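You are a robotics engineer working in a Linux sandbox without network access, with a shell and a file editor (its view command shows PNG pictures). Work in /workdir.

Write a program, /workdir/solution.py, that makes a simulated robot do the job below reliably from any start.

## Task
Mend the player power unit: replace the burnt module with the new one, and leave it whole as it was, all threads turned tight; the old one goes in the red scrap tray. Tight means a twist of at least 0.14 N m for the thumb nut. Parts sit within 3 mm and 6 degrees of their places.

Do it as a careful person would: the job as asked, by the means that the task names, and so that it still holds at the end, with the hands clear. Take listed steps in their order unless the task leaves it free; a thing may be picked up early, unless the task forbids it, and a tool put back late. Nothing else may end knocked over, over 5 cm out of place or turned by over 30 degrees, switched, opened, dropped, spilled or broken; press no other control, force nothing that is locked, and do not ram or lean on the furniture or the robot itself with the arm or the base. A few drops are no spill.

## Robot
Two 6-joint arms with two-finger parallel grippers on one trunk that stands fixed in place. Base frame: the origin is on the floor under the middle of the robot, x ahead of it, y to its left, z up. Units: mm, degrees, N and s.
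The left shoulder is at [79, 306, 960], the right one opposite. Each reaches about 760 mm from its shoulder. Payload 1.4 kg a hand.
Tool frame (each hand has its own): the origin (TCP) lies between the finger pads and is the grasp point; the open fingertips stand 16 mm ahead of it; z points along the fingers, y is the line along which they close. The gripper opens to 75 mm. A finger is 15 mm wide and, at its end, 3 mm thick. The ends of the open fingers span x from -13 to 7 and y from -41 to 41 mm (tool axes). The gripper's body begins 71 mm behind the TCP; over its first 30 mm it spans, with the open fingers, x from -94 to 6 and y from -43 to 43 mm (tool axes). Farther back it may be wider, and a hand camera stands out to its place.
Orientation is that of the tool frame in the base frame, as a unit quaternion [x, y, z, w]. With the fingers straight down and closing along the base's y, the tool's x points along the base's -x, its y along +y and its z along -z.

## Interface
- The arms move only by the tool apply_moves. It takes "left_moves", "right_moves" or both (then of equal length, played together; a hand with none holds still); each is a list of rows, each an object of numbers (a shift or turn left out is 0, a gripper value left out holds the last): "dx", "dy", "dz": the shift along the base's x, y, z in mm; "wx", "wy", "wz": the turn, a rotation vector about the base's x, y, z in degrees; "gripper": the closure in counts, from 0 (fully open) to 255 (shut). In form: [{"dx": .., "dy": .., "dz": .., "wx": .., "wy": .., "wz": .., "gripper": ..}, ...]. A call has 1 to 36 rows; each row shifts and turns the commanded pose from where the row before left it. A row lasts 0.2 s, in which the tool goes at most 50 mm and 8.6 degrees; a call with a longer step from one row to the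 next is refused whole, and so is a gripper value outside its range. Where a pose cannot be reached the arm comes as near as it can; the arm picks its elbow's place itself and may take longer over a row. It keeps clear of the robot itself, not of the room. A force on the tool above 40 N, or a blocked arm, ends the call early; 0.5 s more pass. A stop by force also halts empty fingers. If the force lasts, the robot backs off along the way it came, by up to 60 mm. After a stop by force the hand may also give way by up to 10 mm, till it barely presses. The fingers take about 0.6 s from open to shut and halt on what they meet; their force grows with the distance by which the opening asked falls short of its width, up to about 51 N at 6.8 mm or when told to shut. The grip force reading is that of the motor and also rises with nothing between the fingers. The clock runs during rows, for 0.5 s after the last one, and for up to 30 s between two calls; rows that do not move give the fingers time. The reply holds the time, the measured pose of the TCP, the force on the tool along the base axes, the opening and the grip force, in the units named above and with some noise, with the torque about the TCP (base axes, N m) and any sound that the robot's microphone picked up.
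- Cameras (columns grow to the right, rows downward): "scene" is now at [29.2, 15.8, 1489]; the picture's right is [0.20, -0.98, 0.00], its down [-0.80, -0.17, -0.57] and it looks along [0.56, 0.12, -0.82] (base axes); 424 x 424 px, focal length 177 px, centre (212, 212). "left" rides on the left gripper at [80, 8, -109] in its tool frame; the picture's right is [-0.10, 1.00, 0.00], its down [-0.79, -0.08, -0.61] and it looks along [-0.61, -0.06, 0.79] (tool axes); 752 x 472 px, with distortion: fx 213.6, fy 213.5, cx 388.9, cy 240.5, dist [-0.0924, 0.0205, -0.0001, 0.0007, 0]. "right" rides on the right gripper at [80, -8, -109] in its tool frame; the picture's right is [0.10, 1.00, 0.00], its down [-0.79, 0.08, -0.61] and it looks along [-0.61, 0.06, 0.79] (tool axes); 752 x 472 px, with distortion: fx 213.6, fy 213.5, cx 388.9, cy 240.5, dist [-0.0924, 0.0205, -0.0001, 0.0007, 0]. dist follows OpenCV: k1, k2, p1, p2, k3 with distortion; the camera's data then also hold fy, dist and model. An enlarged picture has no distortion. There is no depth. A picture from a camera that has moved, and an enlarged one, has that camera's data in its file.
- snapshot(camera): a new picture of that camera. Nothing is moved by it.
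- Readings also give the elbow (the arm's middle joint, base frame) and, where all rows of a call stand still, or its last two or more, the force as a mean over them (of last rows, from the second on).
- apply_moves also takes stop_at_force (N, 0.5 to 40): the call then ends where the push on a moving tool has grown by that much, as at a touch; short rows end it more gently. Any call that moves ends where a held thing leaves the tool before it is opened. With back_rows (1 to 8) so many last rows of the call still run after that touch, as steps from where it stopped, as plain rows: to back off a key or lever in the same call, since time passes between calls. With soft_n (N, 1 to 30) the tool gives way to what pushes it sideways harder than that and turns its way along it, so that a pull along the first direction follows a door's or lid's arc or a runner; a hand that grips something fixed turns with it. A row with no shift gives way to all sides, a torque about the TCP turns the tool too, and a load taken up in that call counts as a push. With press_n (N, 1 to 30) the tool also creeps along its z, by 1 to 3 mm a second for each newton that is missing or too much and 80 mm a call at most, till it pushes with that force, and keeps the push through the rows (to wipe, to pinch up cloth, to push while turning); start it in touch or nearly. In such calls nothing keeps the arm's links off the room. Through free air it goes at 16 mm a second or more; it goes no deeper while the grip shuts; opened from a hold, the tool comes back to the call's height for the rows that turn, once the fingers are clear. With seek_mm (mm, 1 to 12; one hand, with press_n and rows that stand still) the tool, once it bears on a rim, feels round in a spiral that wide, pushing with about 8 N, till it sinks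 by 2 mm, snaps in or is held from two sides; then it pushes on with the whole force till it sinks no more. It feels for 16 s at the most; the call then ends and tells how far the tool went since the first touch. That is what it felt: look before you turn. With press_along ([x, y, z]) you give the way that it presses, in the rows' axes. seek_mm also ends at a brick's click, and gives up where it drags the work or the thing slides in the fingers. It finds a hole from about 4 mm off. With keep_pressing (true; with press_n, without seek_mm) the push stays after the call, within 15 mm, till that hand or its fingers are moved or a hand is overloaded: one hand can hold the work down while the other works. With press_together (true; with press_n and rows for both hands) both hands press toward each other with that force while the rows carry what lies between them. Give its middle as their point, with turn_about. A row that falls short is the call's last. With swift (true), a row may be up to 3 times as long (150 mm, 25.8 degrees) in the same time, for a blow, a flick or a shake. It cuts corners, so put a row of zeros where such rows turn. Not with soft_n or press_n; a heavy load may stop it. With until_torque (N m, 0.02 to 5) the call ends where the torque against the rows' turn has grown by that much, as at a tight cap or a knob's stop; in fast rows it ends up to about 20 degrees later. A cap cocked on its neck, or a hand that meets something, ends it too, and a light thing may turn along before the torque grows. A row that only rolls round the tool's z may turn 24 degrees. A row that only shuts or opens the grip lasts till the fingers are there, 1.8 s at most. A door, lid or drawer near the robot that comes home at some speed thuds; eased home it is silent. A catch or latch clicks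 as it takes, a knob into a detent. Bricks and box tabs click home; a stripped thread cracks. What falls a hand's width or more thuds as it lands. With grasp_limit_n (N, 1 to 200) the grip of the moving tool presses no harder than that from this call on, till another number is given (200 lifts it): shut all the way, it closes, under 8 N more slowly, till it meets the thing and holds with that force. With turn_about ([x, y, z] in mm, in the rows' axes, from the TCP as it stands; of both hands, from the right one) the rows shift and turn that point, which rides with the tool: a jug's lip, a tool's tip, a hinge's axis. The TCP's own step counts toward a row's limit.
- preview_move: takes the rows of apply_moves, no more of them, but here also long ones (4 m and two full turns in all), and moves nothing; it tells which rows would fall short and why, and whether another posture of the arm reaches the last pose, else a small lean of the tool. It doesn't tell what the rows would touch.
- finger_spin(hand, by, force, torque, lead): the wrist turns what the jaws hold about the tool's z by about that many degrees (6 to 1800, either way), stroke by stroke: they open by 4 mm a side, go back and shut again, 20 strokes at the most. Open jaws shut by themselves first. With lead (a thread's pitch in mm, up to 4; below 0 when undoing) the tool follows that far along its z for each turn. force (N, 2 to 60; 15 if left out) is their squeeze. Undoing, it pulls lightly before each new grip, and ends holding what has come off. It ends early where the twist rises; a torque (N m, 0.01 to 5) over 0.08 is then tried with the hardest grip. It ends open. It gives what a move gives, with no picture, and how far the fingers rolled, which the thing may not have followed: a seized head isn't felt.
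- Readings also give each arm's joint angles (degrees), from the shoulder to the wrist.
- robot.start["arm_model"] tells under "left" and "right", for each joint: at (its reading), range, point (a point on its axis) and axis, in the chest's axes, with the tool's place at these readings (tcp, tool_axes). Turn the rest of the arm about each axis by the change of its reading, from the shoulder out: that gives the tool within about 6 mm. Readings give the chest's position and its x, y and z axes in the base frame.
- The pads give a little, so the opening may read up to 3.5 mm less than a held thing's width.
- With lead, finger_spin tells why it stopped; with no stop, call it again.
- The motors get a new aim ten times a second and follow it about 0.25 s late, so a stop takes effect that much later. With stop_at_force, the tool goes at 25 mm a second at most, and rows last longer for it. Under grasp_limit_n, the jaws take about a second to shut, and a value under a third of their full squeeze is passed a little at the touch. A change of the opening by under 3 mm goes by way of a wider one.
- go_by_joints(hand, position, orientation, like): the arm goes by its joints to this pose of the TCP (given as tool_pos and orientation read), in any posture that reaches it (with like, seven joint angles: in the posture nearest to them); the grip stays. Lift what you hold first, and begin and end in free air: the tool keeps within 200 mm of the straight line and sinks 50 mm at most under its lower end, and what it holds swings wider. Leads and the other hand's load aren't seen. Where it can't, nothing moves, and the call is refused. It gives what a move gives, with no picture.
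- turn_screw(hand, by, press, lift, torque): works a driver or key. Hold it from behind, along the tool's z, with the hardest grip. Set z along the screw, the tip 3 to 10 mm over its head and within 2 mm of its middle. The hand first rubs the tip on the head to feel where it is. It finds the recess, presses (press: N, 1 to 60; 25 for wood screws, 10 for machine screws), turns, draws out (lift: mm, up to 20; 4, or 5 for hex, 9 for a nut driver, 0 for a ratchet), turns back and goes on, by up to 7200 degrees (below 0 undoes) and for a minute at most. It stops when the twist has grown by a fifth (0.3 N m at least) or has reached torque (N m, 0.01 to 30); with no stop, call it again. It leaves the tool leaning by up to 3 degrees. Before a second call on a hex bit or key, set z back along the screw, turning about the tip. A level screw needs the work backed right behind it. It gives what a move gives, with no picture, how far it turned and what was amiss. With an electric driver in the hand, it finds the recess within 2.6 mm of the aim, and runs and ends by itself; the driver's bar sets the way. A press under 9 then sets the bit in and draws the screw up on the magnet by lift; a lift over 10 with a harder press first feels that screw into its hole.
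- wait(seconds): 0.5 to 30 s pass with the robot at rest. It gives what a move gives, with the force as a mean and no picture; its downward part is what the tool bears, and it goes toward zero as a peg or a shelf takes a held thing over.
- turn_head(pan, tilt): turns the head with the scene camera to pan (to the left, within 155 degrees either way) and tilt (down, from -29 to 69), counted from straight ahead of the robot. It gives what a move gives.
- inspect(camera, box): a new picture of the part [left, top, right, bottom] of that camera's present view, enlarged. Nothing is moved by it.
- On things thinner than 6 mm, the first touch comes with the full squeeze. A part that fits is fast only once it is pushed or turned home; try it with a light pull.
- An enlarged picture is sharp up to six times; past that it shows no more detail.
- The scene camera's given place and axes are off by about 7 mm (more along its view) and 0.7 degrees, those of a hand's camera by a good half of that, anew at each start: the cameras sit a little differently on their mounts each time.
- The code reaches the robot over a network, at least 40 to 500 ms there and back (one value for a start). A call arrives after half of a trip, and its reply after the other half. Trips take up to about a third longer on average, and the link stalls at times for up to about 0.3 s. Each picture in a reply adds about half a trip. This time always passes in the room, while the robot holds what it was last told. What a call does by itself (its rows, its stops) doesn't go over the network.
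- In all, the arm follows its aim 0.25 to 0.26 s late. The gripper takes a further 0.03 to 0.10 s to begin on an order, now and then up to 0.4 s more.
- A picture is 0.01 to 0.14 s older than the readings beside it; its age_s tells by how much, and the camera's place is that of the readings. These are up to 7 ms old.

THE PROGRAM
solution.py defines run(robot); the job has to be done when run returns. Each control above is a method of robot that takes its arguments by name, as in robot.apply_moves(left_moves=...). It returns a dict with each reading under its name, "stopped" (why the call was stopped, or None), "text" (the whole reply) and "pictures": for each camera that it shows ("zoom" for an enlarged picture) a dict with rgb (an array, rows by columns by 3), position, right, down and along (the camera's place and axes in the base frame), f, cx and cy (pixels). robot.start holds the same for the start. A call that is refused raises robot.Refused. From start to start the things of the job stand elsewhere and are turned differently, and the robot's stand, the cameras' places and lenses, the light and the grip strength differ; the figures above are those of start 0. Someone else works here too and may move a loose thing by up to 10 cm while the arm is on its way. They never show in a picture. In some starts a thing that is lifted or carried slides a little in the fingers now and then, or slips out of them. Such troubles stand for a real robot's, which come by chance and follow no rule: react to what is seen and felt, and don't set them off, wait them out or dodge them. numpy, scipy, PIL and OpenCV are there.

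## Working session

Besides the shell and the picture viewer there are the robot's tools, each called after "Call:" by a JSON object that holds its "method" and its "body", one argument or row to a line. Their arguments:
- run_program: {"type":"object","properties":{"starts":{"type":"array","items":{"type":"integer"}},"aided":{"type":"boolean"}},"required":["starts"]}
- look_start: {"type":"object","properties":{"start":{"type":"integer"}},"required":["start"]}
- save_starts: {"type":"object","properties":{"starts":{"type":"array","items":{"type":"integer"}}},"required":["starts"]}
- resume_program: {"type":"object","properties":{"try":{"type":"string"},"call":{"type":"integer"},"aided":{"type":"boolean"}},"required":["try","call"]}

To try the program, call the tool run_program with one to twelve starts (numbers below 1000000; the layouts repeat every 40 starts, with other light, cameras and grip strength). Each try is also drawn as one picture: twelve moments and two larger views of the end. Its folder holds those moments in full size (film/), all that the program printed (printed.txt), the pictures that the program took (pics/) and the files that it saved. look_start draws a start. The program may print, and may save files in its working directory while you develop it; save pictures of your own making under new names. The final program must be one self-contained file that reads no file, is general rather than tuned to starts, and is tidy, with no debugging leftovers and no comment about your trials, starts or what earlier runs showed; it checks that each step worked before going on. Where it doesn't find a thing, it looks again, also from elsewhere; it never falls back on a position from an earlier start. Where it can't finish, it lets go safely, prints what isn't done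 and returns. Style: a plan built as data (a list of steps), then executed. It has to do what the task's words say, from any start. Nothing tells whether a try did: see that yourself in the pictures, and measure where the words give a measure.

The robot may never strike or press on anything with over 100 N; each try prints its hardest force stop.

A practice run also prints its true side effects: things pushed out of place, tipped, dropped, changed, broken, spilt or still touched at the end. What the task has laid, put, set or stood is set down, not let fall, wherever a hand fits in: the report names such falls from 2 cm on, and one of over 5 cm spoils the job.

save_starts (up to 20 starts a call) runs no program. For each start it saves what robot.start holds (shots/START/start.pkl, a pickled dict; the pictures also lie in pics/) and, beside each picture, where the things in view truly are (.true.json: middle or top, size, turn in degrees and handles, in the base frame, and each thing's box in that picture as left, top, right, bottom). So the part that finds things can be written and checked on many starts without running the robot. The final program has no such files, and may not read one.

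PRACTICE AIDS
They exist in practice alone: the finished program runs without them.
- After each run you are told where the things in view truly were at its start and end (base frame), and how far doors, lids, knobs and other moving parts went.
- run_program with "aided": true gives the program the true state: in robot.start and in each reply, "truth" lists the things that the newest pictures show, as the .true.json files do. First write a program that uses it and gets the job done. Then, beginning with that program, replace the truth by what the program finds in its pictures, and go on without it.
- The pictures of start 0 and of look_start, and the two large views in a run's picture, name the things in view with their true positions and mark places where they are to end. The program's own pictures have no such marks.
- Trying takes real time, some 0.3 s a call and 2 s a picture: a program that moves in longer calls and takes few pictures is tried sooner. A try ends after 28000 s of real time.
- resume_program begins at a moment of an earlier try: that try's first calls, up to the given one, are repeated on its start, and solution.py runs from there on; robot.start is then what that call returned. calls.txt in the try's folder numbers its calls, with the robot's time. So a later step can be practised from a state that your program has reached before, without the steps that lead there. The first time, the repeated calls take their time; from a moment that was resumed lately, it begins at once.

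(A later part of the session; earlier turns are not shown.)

```bash
cd /workdir; ls; ls src dev; wc -l src/*.py; ls runs | tail -12
```

```text
dev
mont.py
pics
runs
shots
solution.py
src
start0
tab.py
v.png
dev:
__pycache__
bundle.py
case.pkl
core.py
dl.py
dl2.py
ef.py
ex.py
fric.pkl
harness.py
k27.pkl
kin.py
lay.py
lead.pkl
ms.py
plan40.py
s009.pkl
s012.pkl
s013.pkl
s016.pkl
s017.pkl
s021.pkl
s022.pkl
shapes.py
state.pkl
t1.py
t10.py
t11.py
t12.py
t13.py
t14.py
t15.py
t16.py
t17.py
t18.py
t19.py
t2.py
t20.py
t21.py
t22.py
t23.py
t24.py
t25.py
t26.py
t27.py
t3.py
t4.py
t5.py
t6.py
t7.py
t8.py
t9.py

src:
10_geometry.py
20_vision.py
30_things.py
35_search.py
40_world.py
50_arm.py
60_bench.py
70_planner.py
80_hands.py
85_job.py
90_run.py
  157 src/10_geometry.py
  212 src/20_vision.py
  171 src/30_things.py
   99 src/35_search.py
   90 src/40_world.py
  176 src/50_arm.py
  168 src/60_bench.py
  240 src/70_planner.py
  183 src/80_hands.py
  155 src/85_job.py
   15 src/90_run.py
 1666 total
023_start34
023_start36
024_start0
024_start31
024_start34
024_start9
025_start0
026_start0
027_start0
027_start25
027_start34
027_start4
```

```bash
cd /workdir; cat src/10_geometry.py src/20_vision.py
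```

```text
from collections import namedtuple
from functools import lru_cache
from itertools import islice, product

import cv2
import numpy as np
from scipy import ndimage
from scipy.spatial import ConvexHull, distance
from scipy.spatial.transform import Rotation


class Setback(Exception):
    """A step did not work; the message says what was seen or felt."""


# ---------------------------------------------------------------- geometry

def rot(x=0.0, y=0.0, z=0.0):
    """Rotation matrix of a rotation vector in degrees."""
    return cv2.Rodrigues(np.radians([x, y, z]))[0]


def rotvec(R):
    return np.degrees(Rotation.from_matrix(R[:3, :3]).as_rotvec())


def pose(p=(0, 0, 0), R=None):
    T = np.eye(4)
    T[:3, 3] = p
    if R is not None:
        T[:3, :3] = R
    return T


def flat(x, y, z, yaw=0.0):
    return pose((x, y, z), rot(z=yaw))


def inv(T):
    return pose(-T[:3, :3].T @ T[:3, 3], T[:3, :3].T)


def apply(T, points):
    return np.asarray(points, float) @ T[:3, :3].T + T[:3, 3]


def twist(T):
    """Shift and rotation vector of a small motion."""
    return np.r_[T[:3, 3], rotvec(T)]


def untwist(v):
    return pose(v[:3], rot(*v[3:]))


def shifted(T, dx=0.0, dy=0.0, dz=0.0):
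    return pose((dx, dy, dz)) @ T


def turned(T, R, pivot):
    return pose(pivot, R) @ pose(-np.asarray(pivot)) @ T


def apart(A, B):
    """Distance and angle between two poses."""
    return norm(A[:3, 3] - B[:3, 3]), norm(rotvec(inv(A) @ B))


def blend(A, B, share):
    turn = rot(*(share * rotvec(B[:3, :3] @ A[:3, :3].T)))
    return pose(A[:3, 3] + share * (B[:3, 3] - A[:3, 3]), turn @ A[:3, :3])


def yaw_of(T):
    return np.degrees(np.arctan2(T[1, 0], T[0, 0]))


def tilt_of(T):
    return np.degrees(np.arccos(np.clip(T[2, 2], -1, 1)))


def wrap(angle):
    return (angle + 180) % 360 - 180


def norm(v):
    return float(np.linalg.norm(v))


def downward(x, y, z, yaw=0.0, lean=0.0):
    """Tool pose with the fingers down, the camera behind and the tips leaning ahead by lean."""
    return pose((x, y, z), rot(z=yaw) @ rot(y=180 - lean))


JOINT_STIFFNESS = np.array([80.0, 80.0, 80.0, 10.0, 10.0, 10.0])       # N m per radian


class Linkage:
    """Closed-form kinematics of one arm.

    Joints: heading, shoulder, elbow, wrist pitch, wrist yaw, roll.
    """

    def __init__(self, model, chest):
        points = np.array(model["point"]) + chest
        at, limits = np.array(model["at"]), np.array(model["range"])
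        used = [0, 1, 3, 4, 5, 6]
        side = np.sign(model["axis"][0][2])
        sign, zero = np.array([side, 1, 1, 1, side, side]), np.array([0, 0, 0, 0, 90, 0])
        self.low, self.high = np.sort((limits[used].T - zero) * sign, axis=0)
        q = (at[used] - zero) * sign
        self.base = np.r_[points[0, :2], points[1, 2]]
        shoulder, elbow, wrist, knuckle = (points[[1, 3, 4, 5]] - self.base) @ rot(z=q[0])
        self.offset = shoulder[0]
        self.upper, self.fore = norm(elbow - shoulder), norm(wrist - elbow)
        self.bend = np.degrees(np.arctan2(*(wrist - elbow)[::2])) - q[1] - q[2]
        self.wrist = (knuckle - wrist) @ rot(y=q[1:4].sum())[:, 2]
        self.hand = np.zeros(3)
        self.hand = apply(inv(self.forward(q)), np.array(model["tcp"]) + chest)

    def joints_at(self, q):
        """Places of the elbow, the wrist and the knuckle (the wrist's yaw joint)."""
        a = np.radians([q[1], q[1] + q[2] + self.bend, q[1] + q[2] + q[3]])
        lengths = np.array([self.upper, self.fore, self.wrist])
        r, z = self.offset + np.cumsum(lengths * np.sin(a)), np.cumsum(lengths * np.cos(a))
        heading = np.radians(q[0])
        return self.base + np.c_[r * np.cos(heading), r * np.sin(heading), z]

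    def forward(self, q):
        R = rot(z=q[0]) @ rot(y=q[1] + q[2] + q[3]) @ rot(x=q[4]) @ rot(z=q[5])
        return pose(self.joints_at(q)[2] + R @ self.hand, R)

    def inverse(self, T):
        """Joints for a tool pose; beyond reach the elbow comes out below its limit."""
        knuckle = T[:3, 3] - T[:3, :3] @ self.hand - self.base
        heading = np.degrees(np.arctan2(knuckle[1], knuckle[0]))
        M = rot(z=-heading) @ T[:3, :3]
        pitch = np.arctan2(M[0, 2], M[2, 2]) % (2 * np.pi)
        yaw, roll = np.degrees([-np.arcsin(np.clip(M[1, 2], -1, 1)), np.arctan2(M[1, 0], M[1, 1])])
        r = np.hypot(*knuckle[:2]) - self.offset - self.wrist * np.sin(pitch)
        z = knuckle[2] - self.wrist * np.cos(pitch)
        cosine = (r * r + z * z - self.upper ** 2 - self.fore ** 2) / (2 * self.upper * self.fore)
        fold = np.arccos(np.clip(cosine, -1, 1)) - max(cosine - 1, 0) * 3
        shoulder = np.degrees(np.arctan2(r, z) - np.arctan2(self.fore * np.sin(fold),
                                                             self.upper + self.fore * np.cos(fold)))
        elbow = np.degrees(fold) - self.bend
        return np.array([heading, shoulder, elbow, np.degrees(pitch) - shoulder - elbow, yaw, roll])

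    def give(self, q, force):
        """Degrees by which the soft joints must be aimed ahead for the tool to push with this force."""
        place = self.forward(q)[:3, 3]
        levers = np.array([self.forward(q + 0.01 * e)[:3, 3] - place for e in np.eye(6)]) / np.radians(10)
        return np.degrees(levers @ force / JOINT_STIFFNESS)

    def margin(self, q):
        """Degrees that are left to the nearest joint limit or to the stretched elbow."""
        return min((q - self.low).min(), (self.high - q).min(), (q[2] + self.bend - 22) / 2)


# ---------------------------------------------------------------- edge models and their fit to a picture

UP = np.array([0.0, 0.0, 1.0])
LIGHT = np.ones(3) / 3                  # colour steps across an edge, from outside to inside
ORANGE = np.array([0.7, 0.0, -0.7])
GREEN = np.array([-0.35, 0.7, -0.35])
RED = np.array([0.7, -0.35, -0.35])
BLUE = np.array([-0.5, 0.0, 0.7])
CREAM = np.array([0.0, 0.3, 0.7])
ANY = np.zeros(3)


def rectangle(x0, x1, y0, y1):
    return np.array([(x0, y0), (x1, y0), (x1, y1), (x0, y1)], float)


def octagon(x, y, cut):
    half = np.array([(x - cut, -y), (x, cut - y), (x, y - cut), (x - cut, y)], float)
    return np.r_[half, -half]


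def stadium(x, radius):
    a = np.radians(np.linspace(-90, 90, 7))
    half = np.c_[x + radius * np.cos(a), radius * np.sin(a)]
    return np.r_[half, -half]


def circle(x, y, radius, corners=20):
    a = np.arange(corners) * 2 * np.pi / corners
    return np.c_[x + radius * np.cos(a), y + radius * np.sin(a)]


class Solid:
    """A convex body, as the planes that bound it."""

    def __init__(self, corners):
        self.planes = np.unique(ConvexHull(corners).equations.round(4), axis=0)

    @classmethod
    def prism(cls, outline, z0, z1):
        return cls([(x, y, z) for x, y in outline for z in (z0, z1)])

    def crossing(self, eye, points, grow):
        """Where the rays from eye (0) through the points (1) enter the body; inf for a miss."""
        height = self.planes[:, :3] @ eye + self.planes[:, 3] - grow
        slope = (points - eye) @ self.planes[:, :3].T + 1e-9
        at = -height / slope
        enter = np.where(slope < 0, at, -np.inf).max(1)
        leave = np.where(slope > 0, at, np.inf).min(1)
        return np.where((enter < leave) & (leave > 0), enter, np.inf)


class Shape:
    """Points along the edges of a thing, and the solids that can hide them."""

    def __init__(self, step=2.0, grain=4.0):
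        self.step, self.solids = step, []
        self.grain = grain                      # a fit finds its way from about this far off
        self.edges = np.zeros((0, 6, 3))        # point, tangent, inward, two face normals, colour step

    def edge(self, a, b, inward, colour, faces=(UP, UP), step=None):
        """With two like faces it is a painted line, else it counts where it is the outline."""
        a, b = np.array(a, float), np.array(b, float)
        count = max(1, int(norm(b - a) / (step or self.step)))
        rows = [(a + (b - a) * (i + 0.5) / count, (b - a) / norm(b - a), inward, *faces, colour)
                for i in range(count)]
        self.edges = np.concatenate([self.edges, np.array(rows, float)])
        return self

    def patch(self, outline, z, colour, step=None):
        """A level area; outlines run counter-clockwise."""
        for a, b in zip(outline, np.roll(outline, -1, 0)):
            self.edge((*a, z), (*b, z), np.cross(UP, (*(b - a), 0)), colour, step=step)
        return self

    def prism(self, outline, z0, z1, colour=None, bevel=0.0):
        """An upright body; without a colour it only hides what lies behind it."""
        sides = (np.roll(outline, -1, 0) - outline)[:, ::-1] * (1, -1)
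        sides /= np.linalg.norm(sides, axis=1)[:, None]
        before = np.roll(sides, 1, 0)
        mitre = (sides + before) / (1 + (sides * before).sum(1))[:, None]
        levels = [(z0, bevel), (z0 + bevel, 0), (z1 - bevel, 0), (z1, bevel)] if bevel else [(z0, 0), (z1, 0)]
        rings = [np.c_[outline - inset * mitre, np.full(len(outline), z)] for z, inset in levels]
        self.solids.append(Solid(np.concatenate(rings)))
        if colour is None:
            return self
        for i, (side, other) in enumerate(zip(np.c_[sides, 0 * sides[:, 0]], np.c_[before, 0 * sides[:, 0]])):
            faces = [-UP, side - UP, side, side + UP, UP] if bevel else [-UP, side, UP]
            for ring, below, above in zip(rings, faces, faces[1:]):
                self.edge(ring[i], ring[(i + 1) % len(ring)], -below - above, colour, (below, above))
            self.edge((*outline[i], z0 + bevel), (*outline[i], z1 - bevel), -side - other, colour, (side, other))
        return self

    def visible(self, T, blockers=()):
        """The edge points that show; T and the blockers' poses are in the camera's frame."""
        eye = inv(T)[:3, 3]
        facing = np.einsum("nij,nj->ni", self.edges[:, 3:5], eye - self.edges[:, 0]) > 0
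        painted = (self.edges[:, 3] == self.edges[:, 4]).all(1)
        shown = np.where(painted, facing[:, 0], facing[:, 0] != facing[:, 1])
        edges, painted = self.edges[shown], painted[shown]
        shown = np.ones(len(edges), bool)
        for solid in self.solids:
            shown &= solid.crossing(eye, edges[:, 0], -0.2) > np.where(painted, 0.997, 1e6)
        for solid, place in blockers:
            to_solid = inv(place)
            shown &= solid.crossing(to_solid[:3, 3], apply(to_solid @ T, edges[:, 0]), 0.8) > 1
        return edges[shown]


class View:
    """An enlarged (and so undistorted) picture with the camera's place as it was given."""

    def __init__(self, picture, camera):
        self.camera, self.rgb, self.focal = camera, picture["rgb"], picture["f"]
        self.centre = np.array([picture["cx"], picture["cy"]]) - 0.5
        u, _, vt = np.linalg.svd(np.array([picture["right"], picture["down"], picture["along"]]).T)
        self.given = pose(picture["position"], u @ vt)
        self.smooth = cv2.GaussianBlur(self.rgb.astype(np.float32), (0, 0), 0.8) + 20

    def project(self, points):
        return points[..., :2] / np.maximum(points[..., 2:], 1) * self.focal + self.centre

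    def inside(self, pixels, border=0):
        size = np.array(self.rgb.shape[1::-1])
        return ((pixels >= border) & (pixels <= size - 1 - border)).all(-1)

    def sample(self, pixels):
        pixels = pixels.astype(np.float32)
        return cv2.remap(self.smooth, pixels[..., 0], pixels[..., 1], cv2.INTER_LINEAR,
                         borderMode=cv2.BORDER_REPLICATE)

    def edge_candidates(self, pixels, normals, colours, reach):
        """Offsets and strengths of the colour steps that lie across each edge point."""
        offsets = np.arange(-reach - 2, reach + 3.0)
        lines = pixels[:, None] + normals[:, None] * offsets[:, None]
        aside = 1.5 * normals[:, None, ::-1] * (1, -1)
        profile = self.sample(lines - aside) + self.sample(lines) + self.sample(lines + aside)
        level = (profile[:, 2:] + profile[:, :-2]) / 4 + profile.mean(1, keepdims=True) / 2
        change = (profile[:, 2:] - profile[:, :-2]) / level
        response = np.where(colours.any(1)[:, None], (change * colours[:, None]).sum(-1),
                            np.sqrt((change ** 2).mean(-1)))
        a, b, c = response[:, :-2], response[:, 1:-1], response[:, 2:]
        peak = (b > a) & (b >= c) & (b > 0.04)
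        fine = np.where(peak, 0.5 * (a - c) / np.minimum(a - 2 * b + c, -1e-6), 0)
        return offsets[2:-2] + fine, np.where(peak, b / (np.abs(b) + 0.15), 0)


Fit = namedtuple("Fit", "pose score count information")


def fit_shape(view, shape, expected, spread, blockers=(), start=None, reaches=(3, 1.5, 0.8, 0.5), thin=1):
    """Pose of a shape in the camera's frame that lays its edges on the picture's.

    spread is the covariance of the expected pose in the shape's own frame. The score is the
    share of the visible edge points that found an edge.
    """
    T = expected if start is None else start
    stiffness = np.linalg.inv(spread)
    for reach in reaches:
        edges = shape.visible(T, blockers)[::thin]
        edges = edges[view.inside(view.project(apply(T, edges[:, 0])), 4)]
        if len(edges) < 6:
            return Fit(T, 0.0, 0, np.zeros((6, 6)))
        points = edges[:, 0]
        seen = apply(T, points)
        pixels, scale = view.project(seen), view.focal / np.median(seen[:, 2])
        normals = (view.project(apply(T, points + 0.1 * edges[:, 1])) - pixels)[:, ::-1] * (1, -1)
        inward = view.project(apply(T, points + 0.1 * edges[:, 2])) - pixels
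        normals *= (np.sign((normals * inward).sum(1)) / (np.linalg.norm(normals, axis=1) + 1e-9))[:, None]
        offsets, strength = view.edge_candidates(pixels, normals, edges[:, 5], int(max(reach * scale, 2)) + 1)
        trust = min(1.0, 30 / len(points)) / max(0.2 * scale, 0.5, 0.3 * reach * scale) ** 2
        for share in (0.7, 0.7, 0.5, 0.4, 0.4):
            seen = apply(T, points)
            misses = offsets - ((view.project(seen) - pixels) * normals).sum(1)[:, None]
            weights = strength / (1 + (misses / max(share * reach * scale, 0.6)) ** 2) ** 2
            best = np.arange(len(points)), weights.argmax(1)
            miss, weight = misses[best], weights[best] * trust
            slope = np.c_[normals, -(normals * seen[:, :2]).sum(1) / seen[:, 2]] * view.focal / seen[:, 2:]
            slope = slope @ T[:3, :3]
            jacobian = np.c_[slope, np.radians(np.cross(points, slope))]
            information = (jacobian.T * weight) @ jacobian
            pull = (jacobian.T * weight) @ miss + stiffness @ twist(inv(T) @ expected)
            T = T @ untwist(np.linalg.solve(information + stiffness, pull))
    found = (weight > 0) & (np.abs(miss) < max(1.0, 0.7 * reaches[-1] * scale))
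    return Fit(T, found.mean(), len(points), information)


def start_poses(shape, expected, spread, most=120):
    """Poses on a grid across the line of sight that covers the spread, and the grid's step."""
    middle = shape.edges[:, 0].mean(0)
    across = expected[:2, :3] @ np.c_[np.eye(3), np.radians(np.cross(np.eye(3), middle)).T]
    sideways = across @ spread @ across.T
    step = max(shape.grain, np.sqrt(np.pi * 9 * np.sqrt(np.linalg.det(sideways)) / most))
    grid = np.mgrid[-15:16, -15:16].reshape(2, -1).T * step
    grid = grid[((grid @ np.linalg.inv(sideways)) * grid).sum(1) <= 9]
    return [expected @ untwist(spread @ across.T @ np.linalg.solve(sideways, shift)) for shift in grid], step


def search_shape(view, shape, expected, spread, blockers=()):
    """The best fit within the spread: a rough pass from many starts, a fine one over the best."""
    starts, step = start_poses(shape, expected, spread)
    if len(starts) > 3:
        thin = max(1, len(shape.visible(expected)) // 70)
        rough = [fit_shape(view, shape, expected, spread, blockers, T, (step, 2), thin) for T in starts]
        starts = [fit.pose for fit in sorted(rough, key=merit)[-4:]]
    return max((fit_shape(view, shape, expected, spread, blockers, T) for T in starts), key=merit)


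def merit(fit):
    return fit.score * fit.count / (fit.count + 10)
```

```bash
cd /workdir; cat src/30_things.py src/35_search.py
```

```text
# ---------------------------------------------------------------- the things of the job
# Each thing's frame lies under its middle, x along its length; the cover's is that of the unit.

BENCH_HEIGHT = 750.0
NUTS = ("left nut", "right nut")
STUDS = (-78.0, 78.0)
SOCKET = (-20.0, -6.0)
TRANSFORMER = (32.0, 8.0, 28.4)
TRAY_FLOOR = 4.0
PINCH = flat(0, 0, -11)                 # from the middle of the fingertips' pads to the TCP


def fingers_shape(opening):
    """The outline of both fingertips as the hand's camera sees it, in the tool's frame."""
    shape, facing = Shape(1.5), np.array([0.6, 0, -0.8])
    outline = np.array([(-24.1, 0, -8), (-4.9, 0, 15.4), (6.3, 0, 16), (7, 2.5, 16), (6.6, 7.8, -10.8), (7.3, 11.8, -22)])
    for side in (1, -1):
        corners = (outline + (0, opening / 2, 0)) * (1, side, 1)
        for a, b, step in zip(corners, corners[1:], (1.5, 1.5, 0.5, 1.5, 1.5)):
            shape.edge(a, b, (0, side, -1), ANY, (facing, facing), step)
    return shape


def finger_solids(opening):
    tip = [(-5, 0, 16), (7, 0, 16), (-5, 3, 16), (7, 3, 16)]
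    knee = [(-27, 0, -11), (7, 0, -11), (-27, 8, -11), (7, 8, -11)]
    root = [(-85, 0, -71), (7, 0, -71), (-85, 30, -71), (7, 30, -71)]
    return [Solid((np.array(corners) + (0, opening / 2, 0)) * (1, side, 1))
            for side in (1, -1) for corners in (tip + knee, knee + root)]


@lru_cache
def hand_points(opening):
    """Points on the gripper and its camera, each with the room that it needs."""
    points = []
    for z in (16, 9, 2, -5, -12, -21, -30, -40, -50):
        front, thickness, room = (np.interp(-z, (-16, 11, 50), v) for v in ((-5, -27, -65), (3, 8, 22), (1, 2, 6)))
        points += [(x, side * (opening / 2 + y), z, room) for x in np.linspace(front, 7, 2 + int(-front / 11))
                   for y in (0, thickness) for side in (1, -1)]
    points += [(x, y, z, 5) for x in (-94, -69, -44, -19, 6) for y in (-43, 0, 43) for z in (-71, -101)]
    points += [(x, y, z, 5) for x, z in ((97, -96), (110, -114), (63, -122), (30, -135)) for y in (-29, 0, 29)]
    return np.array(points + [(-44, 0, -125, 45)], float)


def cover_shape():
    shape = Shape().patch(rectangle(-88, 88, -49, 49), 36, LIGHT)
    for side in (1, -1):
        for x in range(-60, 61, 8):
            shape.patch(rectangle(x - 1.5, x + 1.5, 30 * side - 11, 30 * side + 11), 36, -LIGHT, step=7)
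        shape.patch(side * np.array([(-56, -9.2), (-34, -9.2), (-45, 9.5)]), 36, -LIGHT, step=1.5)
    return shape.prism(rectangle(-22, 22, -6, 6), 36, 54).prism(rectangle(-88, 88, -49, 49), 0, 35.9)


def nut_shape():
    return Shape(1.2).prism(circle(0, 0, 10.6), 4, 14, ORANGE, 0.4).patch(circle(0, 0, 3.1, 12), 14, ANY, 1.5)


def clamp_shape():
    shape = Shape(1.5).prism(stadium(26.4, 5.55), 8.5, 12, CREAM).prism(octagon(13.3, 5.55, 0.8), 11, 17.8, CREAM, 0.6)
    for side in (1, -1):
        shape.prism(circle(26.3 * side, 0, 5.65, 12), 0, 8.5, CREAM)
    return shape


def sink_shape():
    shape = Shape(1.5, grain=2).prism(rectangle(-18.5, 18.5, -12.6, 12.6), 0, 5.8, ANY)
    for x in np.arange(-4, 5) * 4.41:
        fin = rectangle(x - 0.98, x + 0.98, -12.55, 12.55)
        shape.prism(fin, 5.8, 12.65).patch(fin, 12.7, LIGHT, step=3)
    return shape


def module_shape(colour):
    shape = Shape(1.5).prism(octagon(16, 10, 0.8), 4, 14, colour, 0.6).patch(rectangle(-14.7, -9.7, -9.5, 9.5), 14, LIGHT)
    for x in np.arange(-5.5, 6) * 2.54:
        for side in (1, -1):
            face = np.array([0, side, 0.0])
            for edge in (1, -1):
                shape.edge((x + 0.4 * edge, 7.6 * side, 0), (x + 0.4 * edge, 7.6 * side, 3), (-edge, 0, 0), LIGHT, (face, face), 3)
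    return shape


def tray_shape():
    shape = Shape(3).patch(octagon(50, 45, 5), 19.5, RED).prism(rectangle(-44, 44, -39, 39), 0, TRAY_FLOOR)
    for side in (1, -1):
        shape.prism(side * rectangle(43, 50, -45, 45), 0, 19.4).prism(side * rectangle(-50, 50, 38, 45), 0, 19.4)
    return shape


def pad_shape():
    return Shape(2).prism(rectangle(-28, 28, -22, 22), 0, 9, RED + LIGHT)


def leaflet_solid():
    """The leaflet on its stand and the space behind it, from the near left corner of its foot."""
    return Solid([(x, y, z) for y in (-425, 5) for x, z in ((-8, 0), (320, 0), (185, 270), (320, 270))])


def case_shape():
    board = 10.1
    shape = Shape().patch(rectangle(-67.8, 67.8, -36.7, 36.7), board, ORANGE)
    shape.patch(rectangle(-37.4, -30, -27.4, -19.1), board, -ORANGE, step=1.5)
    shape.patch(rectangle(22.3, 40, -4.1, 19.8), 28.4, GREEN)
    for *sides, top in ((19.4, 43.5, -8.2, 24.4, 28.35), (44.3, 63.2, -33.3, -28.3, 16.7), (-66.3, -55.4, -33.2, -21.2, 20)):
        shape.prism(rectangle(*sides), board, top, -ORANGE)
    for x, y, top, radius in ((10.1, 29.3, 20.9, 4.15), (54.3, 24.2, 25.1, 5.1), (56.4, 10.1, 26, 5.6),
                              (54.3, -4, 22.2, 4.8), (24.15, -24.1, 21, 3.4)):
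        shape.prism(circle(x, y, radius, 12), board, top - 0.6, -ORANGE).patch(circle(x, y, 0.74 * radius, 10), top, LIGHT)
    for outline, top in ((rectangle(-66, -59, 3, 18), 21.6), (circle(-63, -8, 4.5, 8), 17.6), (rectangle(-58, 2, 23, 35), 21.6)):
        shape.prism(outline, board, top)
    for side in (1, -1):
        shape.prism(circle(78 * side, 0, 5, 6), 5, 50.5, ORANGE).prism(circle(78 * side, 0, 2.5, 8), 50.5, 61)
        shape.prism(circle(SOCKET[0] + 26 * side, SOCKET[1], 4.7, 8), board, 38)
        shape.prism(rectangle(-88, 88, 45.4 * side - 0.9, 45.4 * side + 0.9), 3, 11.1)
        shape.edge((-88, 46.3 * side, 11.1), (88, 46.3 * side, 11.1), (0, -side, -1), ANY, ((0, side, 0), UP), 4)
        shape.edge((88 * side, -45, 5), (88 * side, 45, 5), (-side, 0, -1), ANY, ((side, 0, 0), UP), 4)
    return shape.prism(rectangle(-88, 88, -44, 44), 0, 4.5).prism(rectangle(-67, 67, -36, 36), 4.5, board - 0.3)


Mark = namedtuple("Mark", "colour strength point area")  # a spot by which a thing is told from the bench
Grip = namedtuple("Grip", "depth yaw lean width")        # the pinch's depth under the top, and the hand's turn
Seat = namedtuple("Seat", "place entry lift press")      # entry and lift: heights at which it meets its mate and is free


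class Thing:
    """A loose thing: how it looks, how it is held, where it belongs and where it is believed to be."""

    def __init__(self, name, shape, size, mark, turns, grip=None, seat=None):
        self.name, self.shape, self.size = name, shape, np.array(size, float)
        self.mark, self.grip, self.seat = mark, grip, seat
        self.turns = turns                  # yaws that make no difference to it
        self.corners = np.array(list(product((-0.5, 0.5), (-0.5, 0.5), (0, 1)))) * size
        self.middle = self.corners.mean(0)
        self.solids = shape.solids if max(size) > 80 else [Solid(self.corners)]
        steps = [np.linspace(-0.5, 0.5, int(length // 20) + 2) for length in size[:2]]
        self.outline = np.array(list(product(*steps, (0, 1)))) * size
        self.on, self.place = ("unit", seat.place) if seat else (None, None)
        self.seen_by = None                 # the camera that gave its place
        self.last_known = None              # where it was when it was lost
        self.width = None                   # across the fingers that hold it

    def grip_pose(self, turn=0, lean=None):
        """The tool's pose in the thing's frame for the usual grip."""
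        depth, yaw, usual_lean, _ = self.grip
        return downward(0, 0, self.size[2] - depth, yaw + turn, usual_lean if lean is None else lean) @ PINCH


def make_things():
    half, round_about = (0, 180), range(0, 360, 30)
    module = (32, 20, 14)
    module_grip, module_seat = Grip(3.5, 0, 15, 20), Seat(flat(*SOCKET, 13.6), 4, 30, 16)
    things = [Thing(name, nut_shape(), (21.6, 21.6, 14), Mark(ORANGE, 0.45, (0, 0, 8), (150, 1200)), round_about,
                    Grip(5, 0, 0, 21.5), Seat(flat(x, 0, 52), 9, 17, 5)) for name, x in zip(NUTS, STUDS)]
    things += [
        Thing("cover", cover_shape(), (176, 98, 54), Mark(ORANGE, 0.22, (45, 0, 36), (40, 400)), half,
              Grip(8, 90, 15, 44), Seat(flat(0, 0, 16), 10.5, 52, 6)),
        Thing("clamp", clamp_shape(), (64, 11.2, 18), Mark(CREAM, 0.45, (0, 0, 12), (350, 2600)), half,
              Grip(3, 0, 15, 11.1), Seat(flat(*SOCKET, 30), 8, 20, 16)),
        Thing("heat sink", sink_shape(), (37, 25.2, 13), Mark(LIGHT, 0.3, (0, 0, 10), (300, 2400)), half,
              Grip(3, 0, 15, 25), Seat(flat(*SOCKET, 24.6), 3, 22, 5)),
        Thing("burnt module", module_shape(ANY), module, Mark(LIGHT, 0.45, (-12, 0, 14), (30, 300)), (0,),
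              module_grip, module_seat),
        Thing("new module", module_shape(BLUE), module, Mark(-ORANGE, 0.35, (1, 0, 9), (150, 2000)), (0,),
              module_grip, module_seat),
        Thing("tray", tray_shape(), (100, 90, 20), Mark(RED, 0.4, (0, 0, 12), (5000, 14000)), half),
        Thing("pad", pad_shape(), (56, 44, 9), Mark(LIGHT, 0.5, (0, 0, 7), (1800, 4500)), half)]
    things = {thing.name: thing for thing in things}
    things["new module"].on = None
    return things


# ---------------------------------------------------------------- finding things on the bench

class BenchMap:
    """A picture laid out on the bench's plane; rows run along x and columns along y."""

    CORNER, PIXEL, SIZE = np.array([200.0, -560.0]), 1.5, (400, 880)

    def __init__(self, view, camera, height):
        self.eye, self.height = camera[:3, 3], height
        seen = apply(inv(camera), self.point(np.moveaxis(np.indices(self.SIZE), 0, -1)))
        pixels = view.project(seen)
        self.shown = view.inside(pixels, 1) & (seen[..., 2] > 1)
        self.picture = view.sample(pixels)
        coarse = np.where(self.shown[..., None], self.picture, np.median(self.picture[self.shown], 0))[::4, ::4]
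        ground = cv2.medianBlur(np.ascontiguousarray(coarse.clip(0, 255).astype(np.uint8)), 41)
        self.contrast = np.log(self.picture / cv2.resize(ground, self.SIZE[::-1])) * self.shown[..., None]

    def point(self, cells):
        xy = self.CORNER + self.PIXEL * np.asarray(cells)
        return np.concatenate([xy, np.full(xy.shape[:-1] + (1,), self.height)], -1)

    def raised(self, point, height):
        """Where the line of sight to a point of the map is that high over the bench."""
        return point + (self.eye - point) * height / (self.eye[2] - self.height)

    def blobs(self, colour, strength, area):
        """The cells of each patch that stands out from the bench in this colour."""
        mask = cv2.morphologyEx(np.uint8(self.contrast @ colour > strength), cv2.MORPH_CLOSE, np.ones((3, 3)))
        count, labels, stats, _ = cv2.connectedComponentsWithStats(mask)
        return [np.argwhere(labels == i) for i in range(1, count)
                if area[0] < stats[i, cv2.CC_STAT_AREA] * self.PIXEL ** 2 < area[1]]

    def spots(self, mark):
        return [self.point(cells.mean(0)) for cells in self.blobs(mark.colour, mark.strength, mark.area)]

    def front_edge(self, behind, y0, y1):
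        """x of the longest straight step in brightness that runs along the bench ahead of the robot."""
        columns = slice(*((np.array([y0, y1]) - self.CORNER[1]) / self.PIXEL).astype(int))
        level = np.log(cv2.GaussianBlur(self.picture.mean(2), (0, 0), 1.5))[:, columns]
        steps = np.abs(level[4:] - level[:-4]) * (self.shown[4:] & self.shown[:-4])[:, columns]
        profile = np.percentile(ndimage.maximum_filter1d(steps, 5, axis=0), 30, axis=1)
        x = self.CORNER[0] + self.PIXEL * (np.arange(len(profile)) + 2)
        profile[x > behind] = 0
        return x[profile >= 0.6 * profile.max()].max()

    def paper_corner(self, edge, right_of):
        """The near left corner of a big pale thing that stands behind the edge, if there is one."""
        points, level = self.point(np.moveaxis(np.indices(self.SIZE), 0, -1)), self.picture.min(2)
        strip = self.shown & (points[..., 0] > edge) & (points[..., 0] < edge + 200)
        pale = strip & (points[..., 1] < right_of) & (level > 1.5 * np.percentile(level[strip], 25))
        pale &= level > 0.75 * self.picture.max(2)
        labels, _ = ndimage.label(ndimage.binary_opening(pale, np.ones((9, 9))))
        areas = np.bincount(labels.ravel(), minlength=2)[1:] * self.PIXEL ** 2
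        if areas.max() < 6000:
            return None
        x, y, _ = points[labels == areas.argmax() + 1].T
        return np.percentile(x, 0.5), np.percentile(y, 99.5)


def resting_turns(thing):
    """The ways in which it can lie: upright first."""
    faces = [np.eye(3)] if thing.size.max() > 80 else [np.eye(3), rot(x=90), rot(x=-90), rot(x=180)]
    step = np.degrees(5 / norm(thing.size[:2] / 2 + np.abs(thing.mark.point[:2]) * (thing.size.max() > 80)))
    span = 360 if len(thing.turns) == 1 or any(thing.mark.point[:2]) and thing.size.max() > 80 else 180
    yaws = np.linspace(0, span, int(span / step), endpoint=False)
    return [rot(z=yaw) @ face for face in faces for yaw in yaws]


def lowest(thing, T):
    return apply(T, thing.corners)[:, 2].min()


def levelled(thing, T):
    """The pose in which it lies flat on a face, or None if it leans."""
    axis = np.abs(T[2, :3]).argmax()
    turn = np.degrees(np.cross(T[:3, axis] * np.sign(T[2, axis]), UP))
    return turned(T, rot(*turn), apply(T, thing.middle)) if norm(turn) < 12 else None


def recognise(view, camera, bench_map, thing, spot, rise=0.0, blockers=()):
    """The best fit of a thing whose mark shows at this spot of the map."""
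    back, thin, guesses = inv(camera), max(1, len(thing.shape.edges) // 250), []
    for R in resting_turns(thing):
        mark = R @ thing.mark.point
        guesses.append(pose(bench_map.raised(spot, rise + mark[2] - lowest(thing, pose(R=R))) - mark, R))

    def fit(guess, sigmas, **options):
        turn = np.kron(np.eye(2), guess[:3, :3].T)
        return fit_shape(view, thing.shape, back @ guess, turn @ np.diag(np.square(sigmas)) @ turn.T, **options)

    tilt = 14 if thing.size.max() < 80 else 2
    sigmas = (8, 8, 10, tilt, tilt, 12)
    rough = [(fit(guess, (6, 6, 3, 3, 3, 8), reaches=(4, 2), thin=thin), guess) for guess in guesses]
    fine = [fit(guess, sigmas, blockers=blockers, start=first.pose)
            for first, guess in sorted(rough, key=lambda pair: merit(pair[0]))[-6:]]
    best = max(fine, key=merit).pose
    return max((fit(camera @ best @ flat(0, 0, 0, yaw), sigmas, blockers=blockers) for yaw in (0, 180)), key=merit)
```

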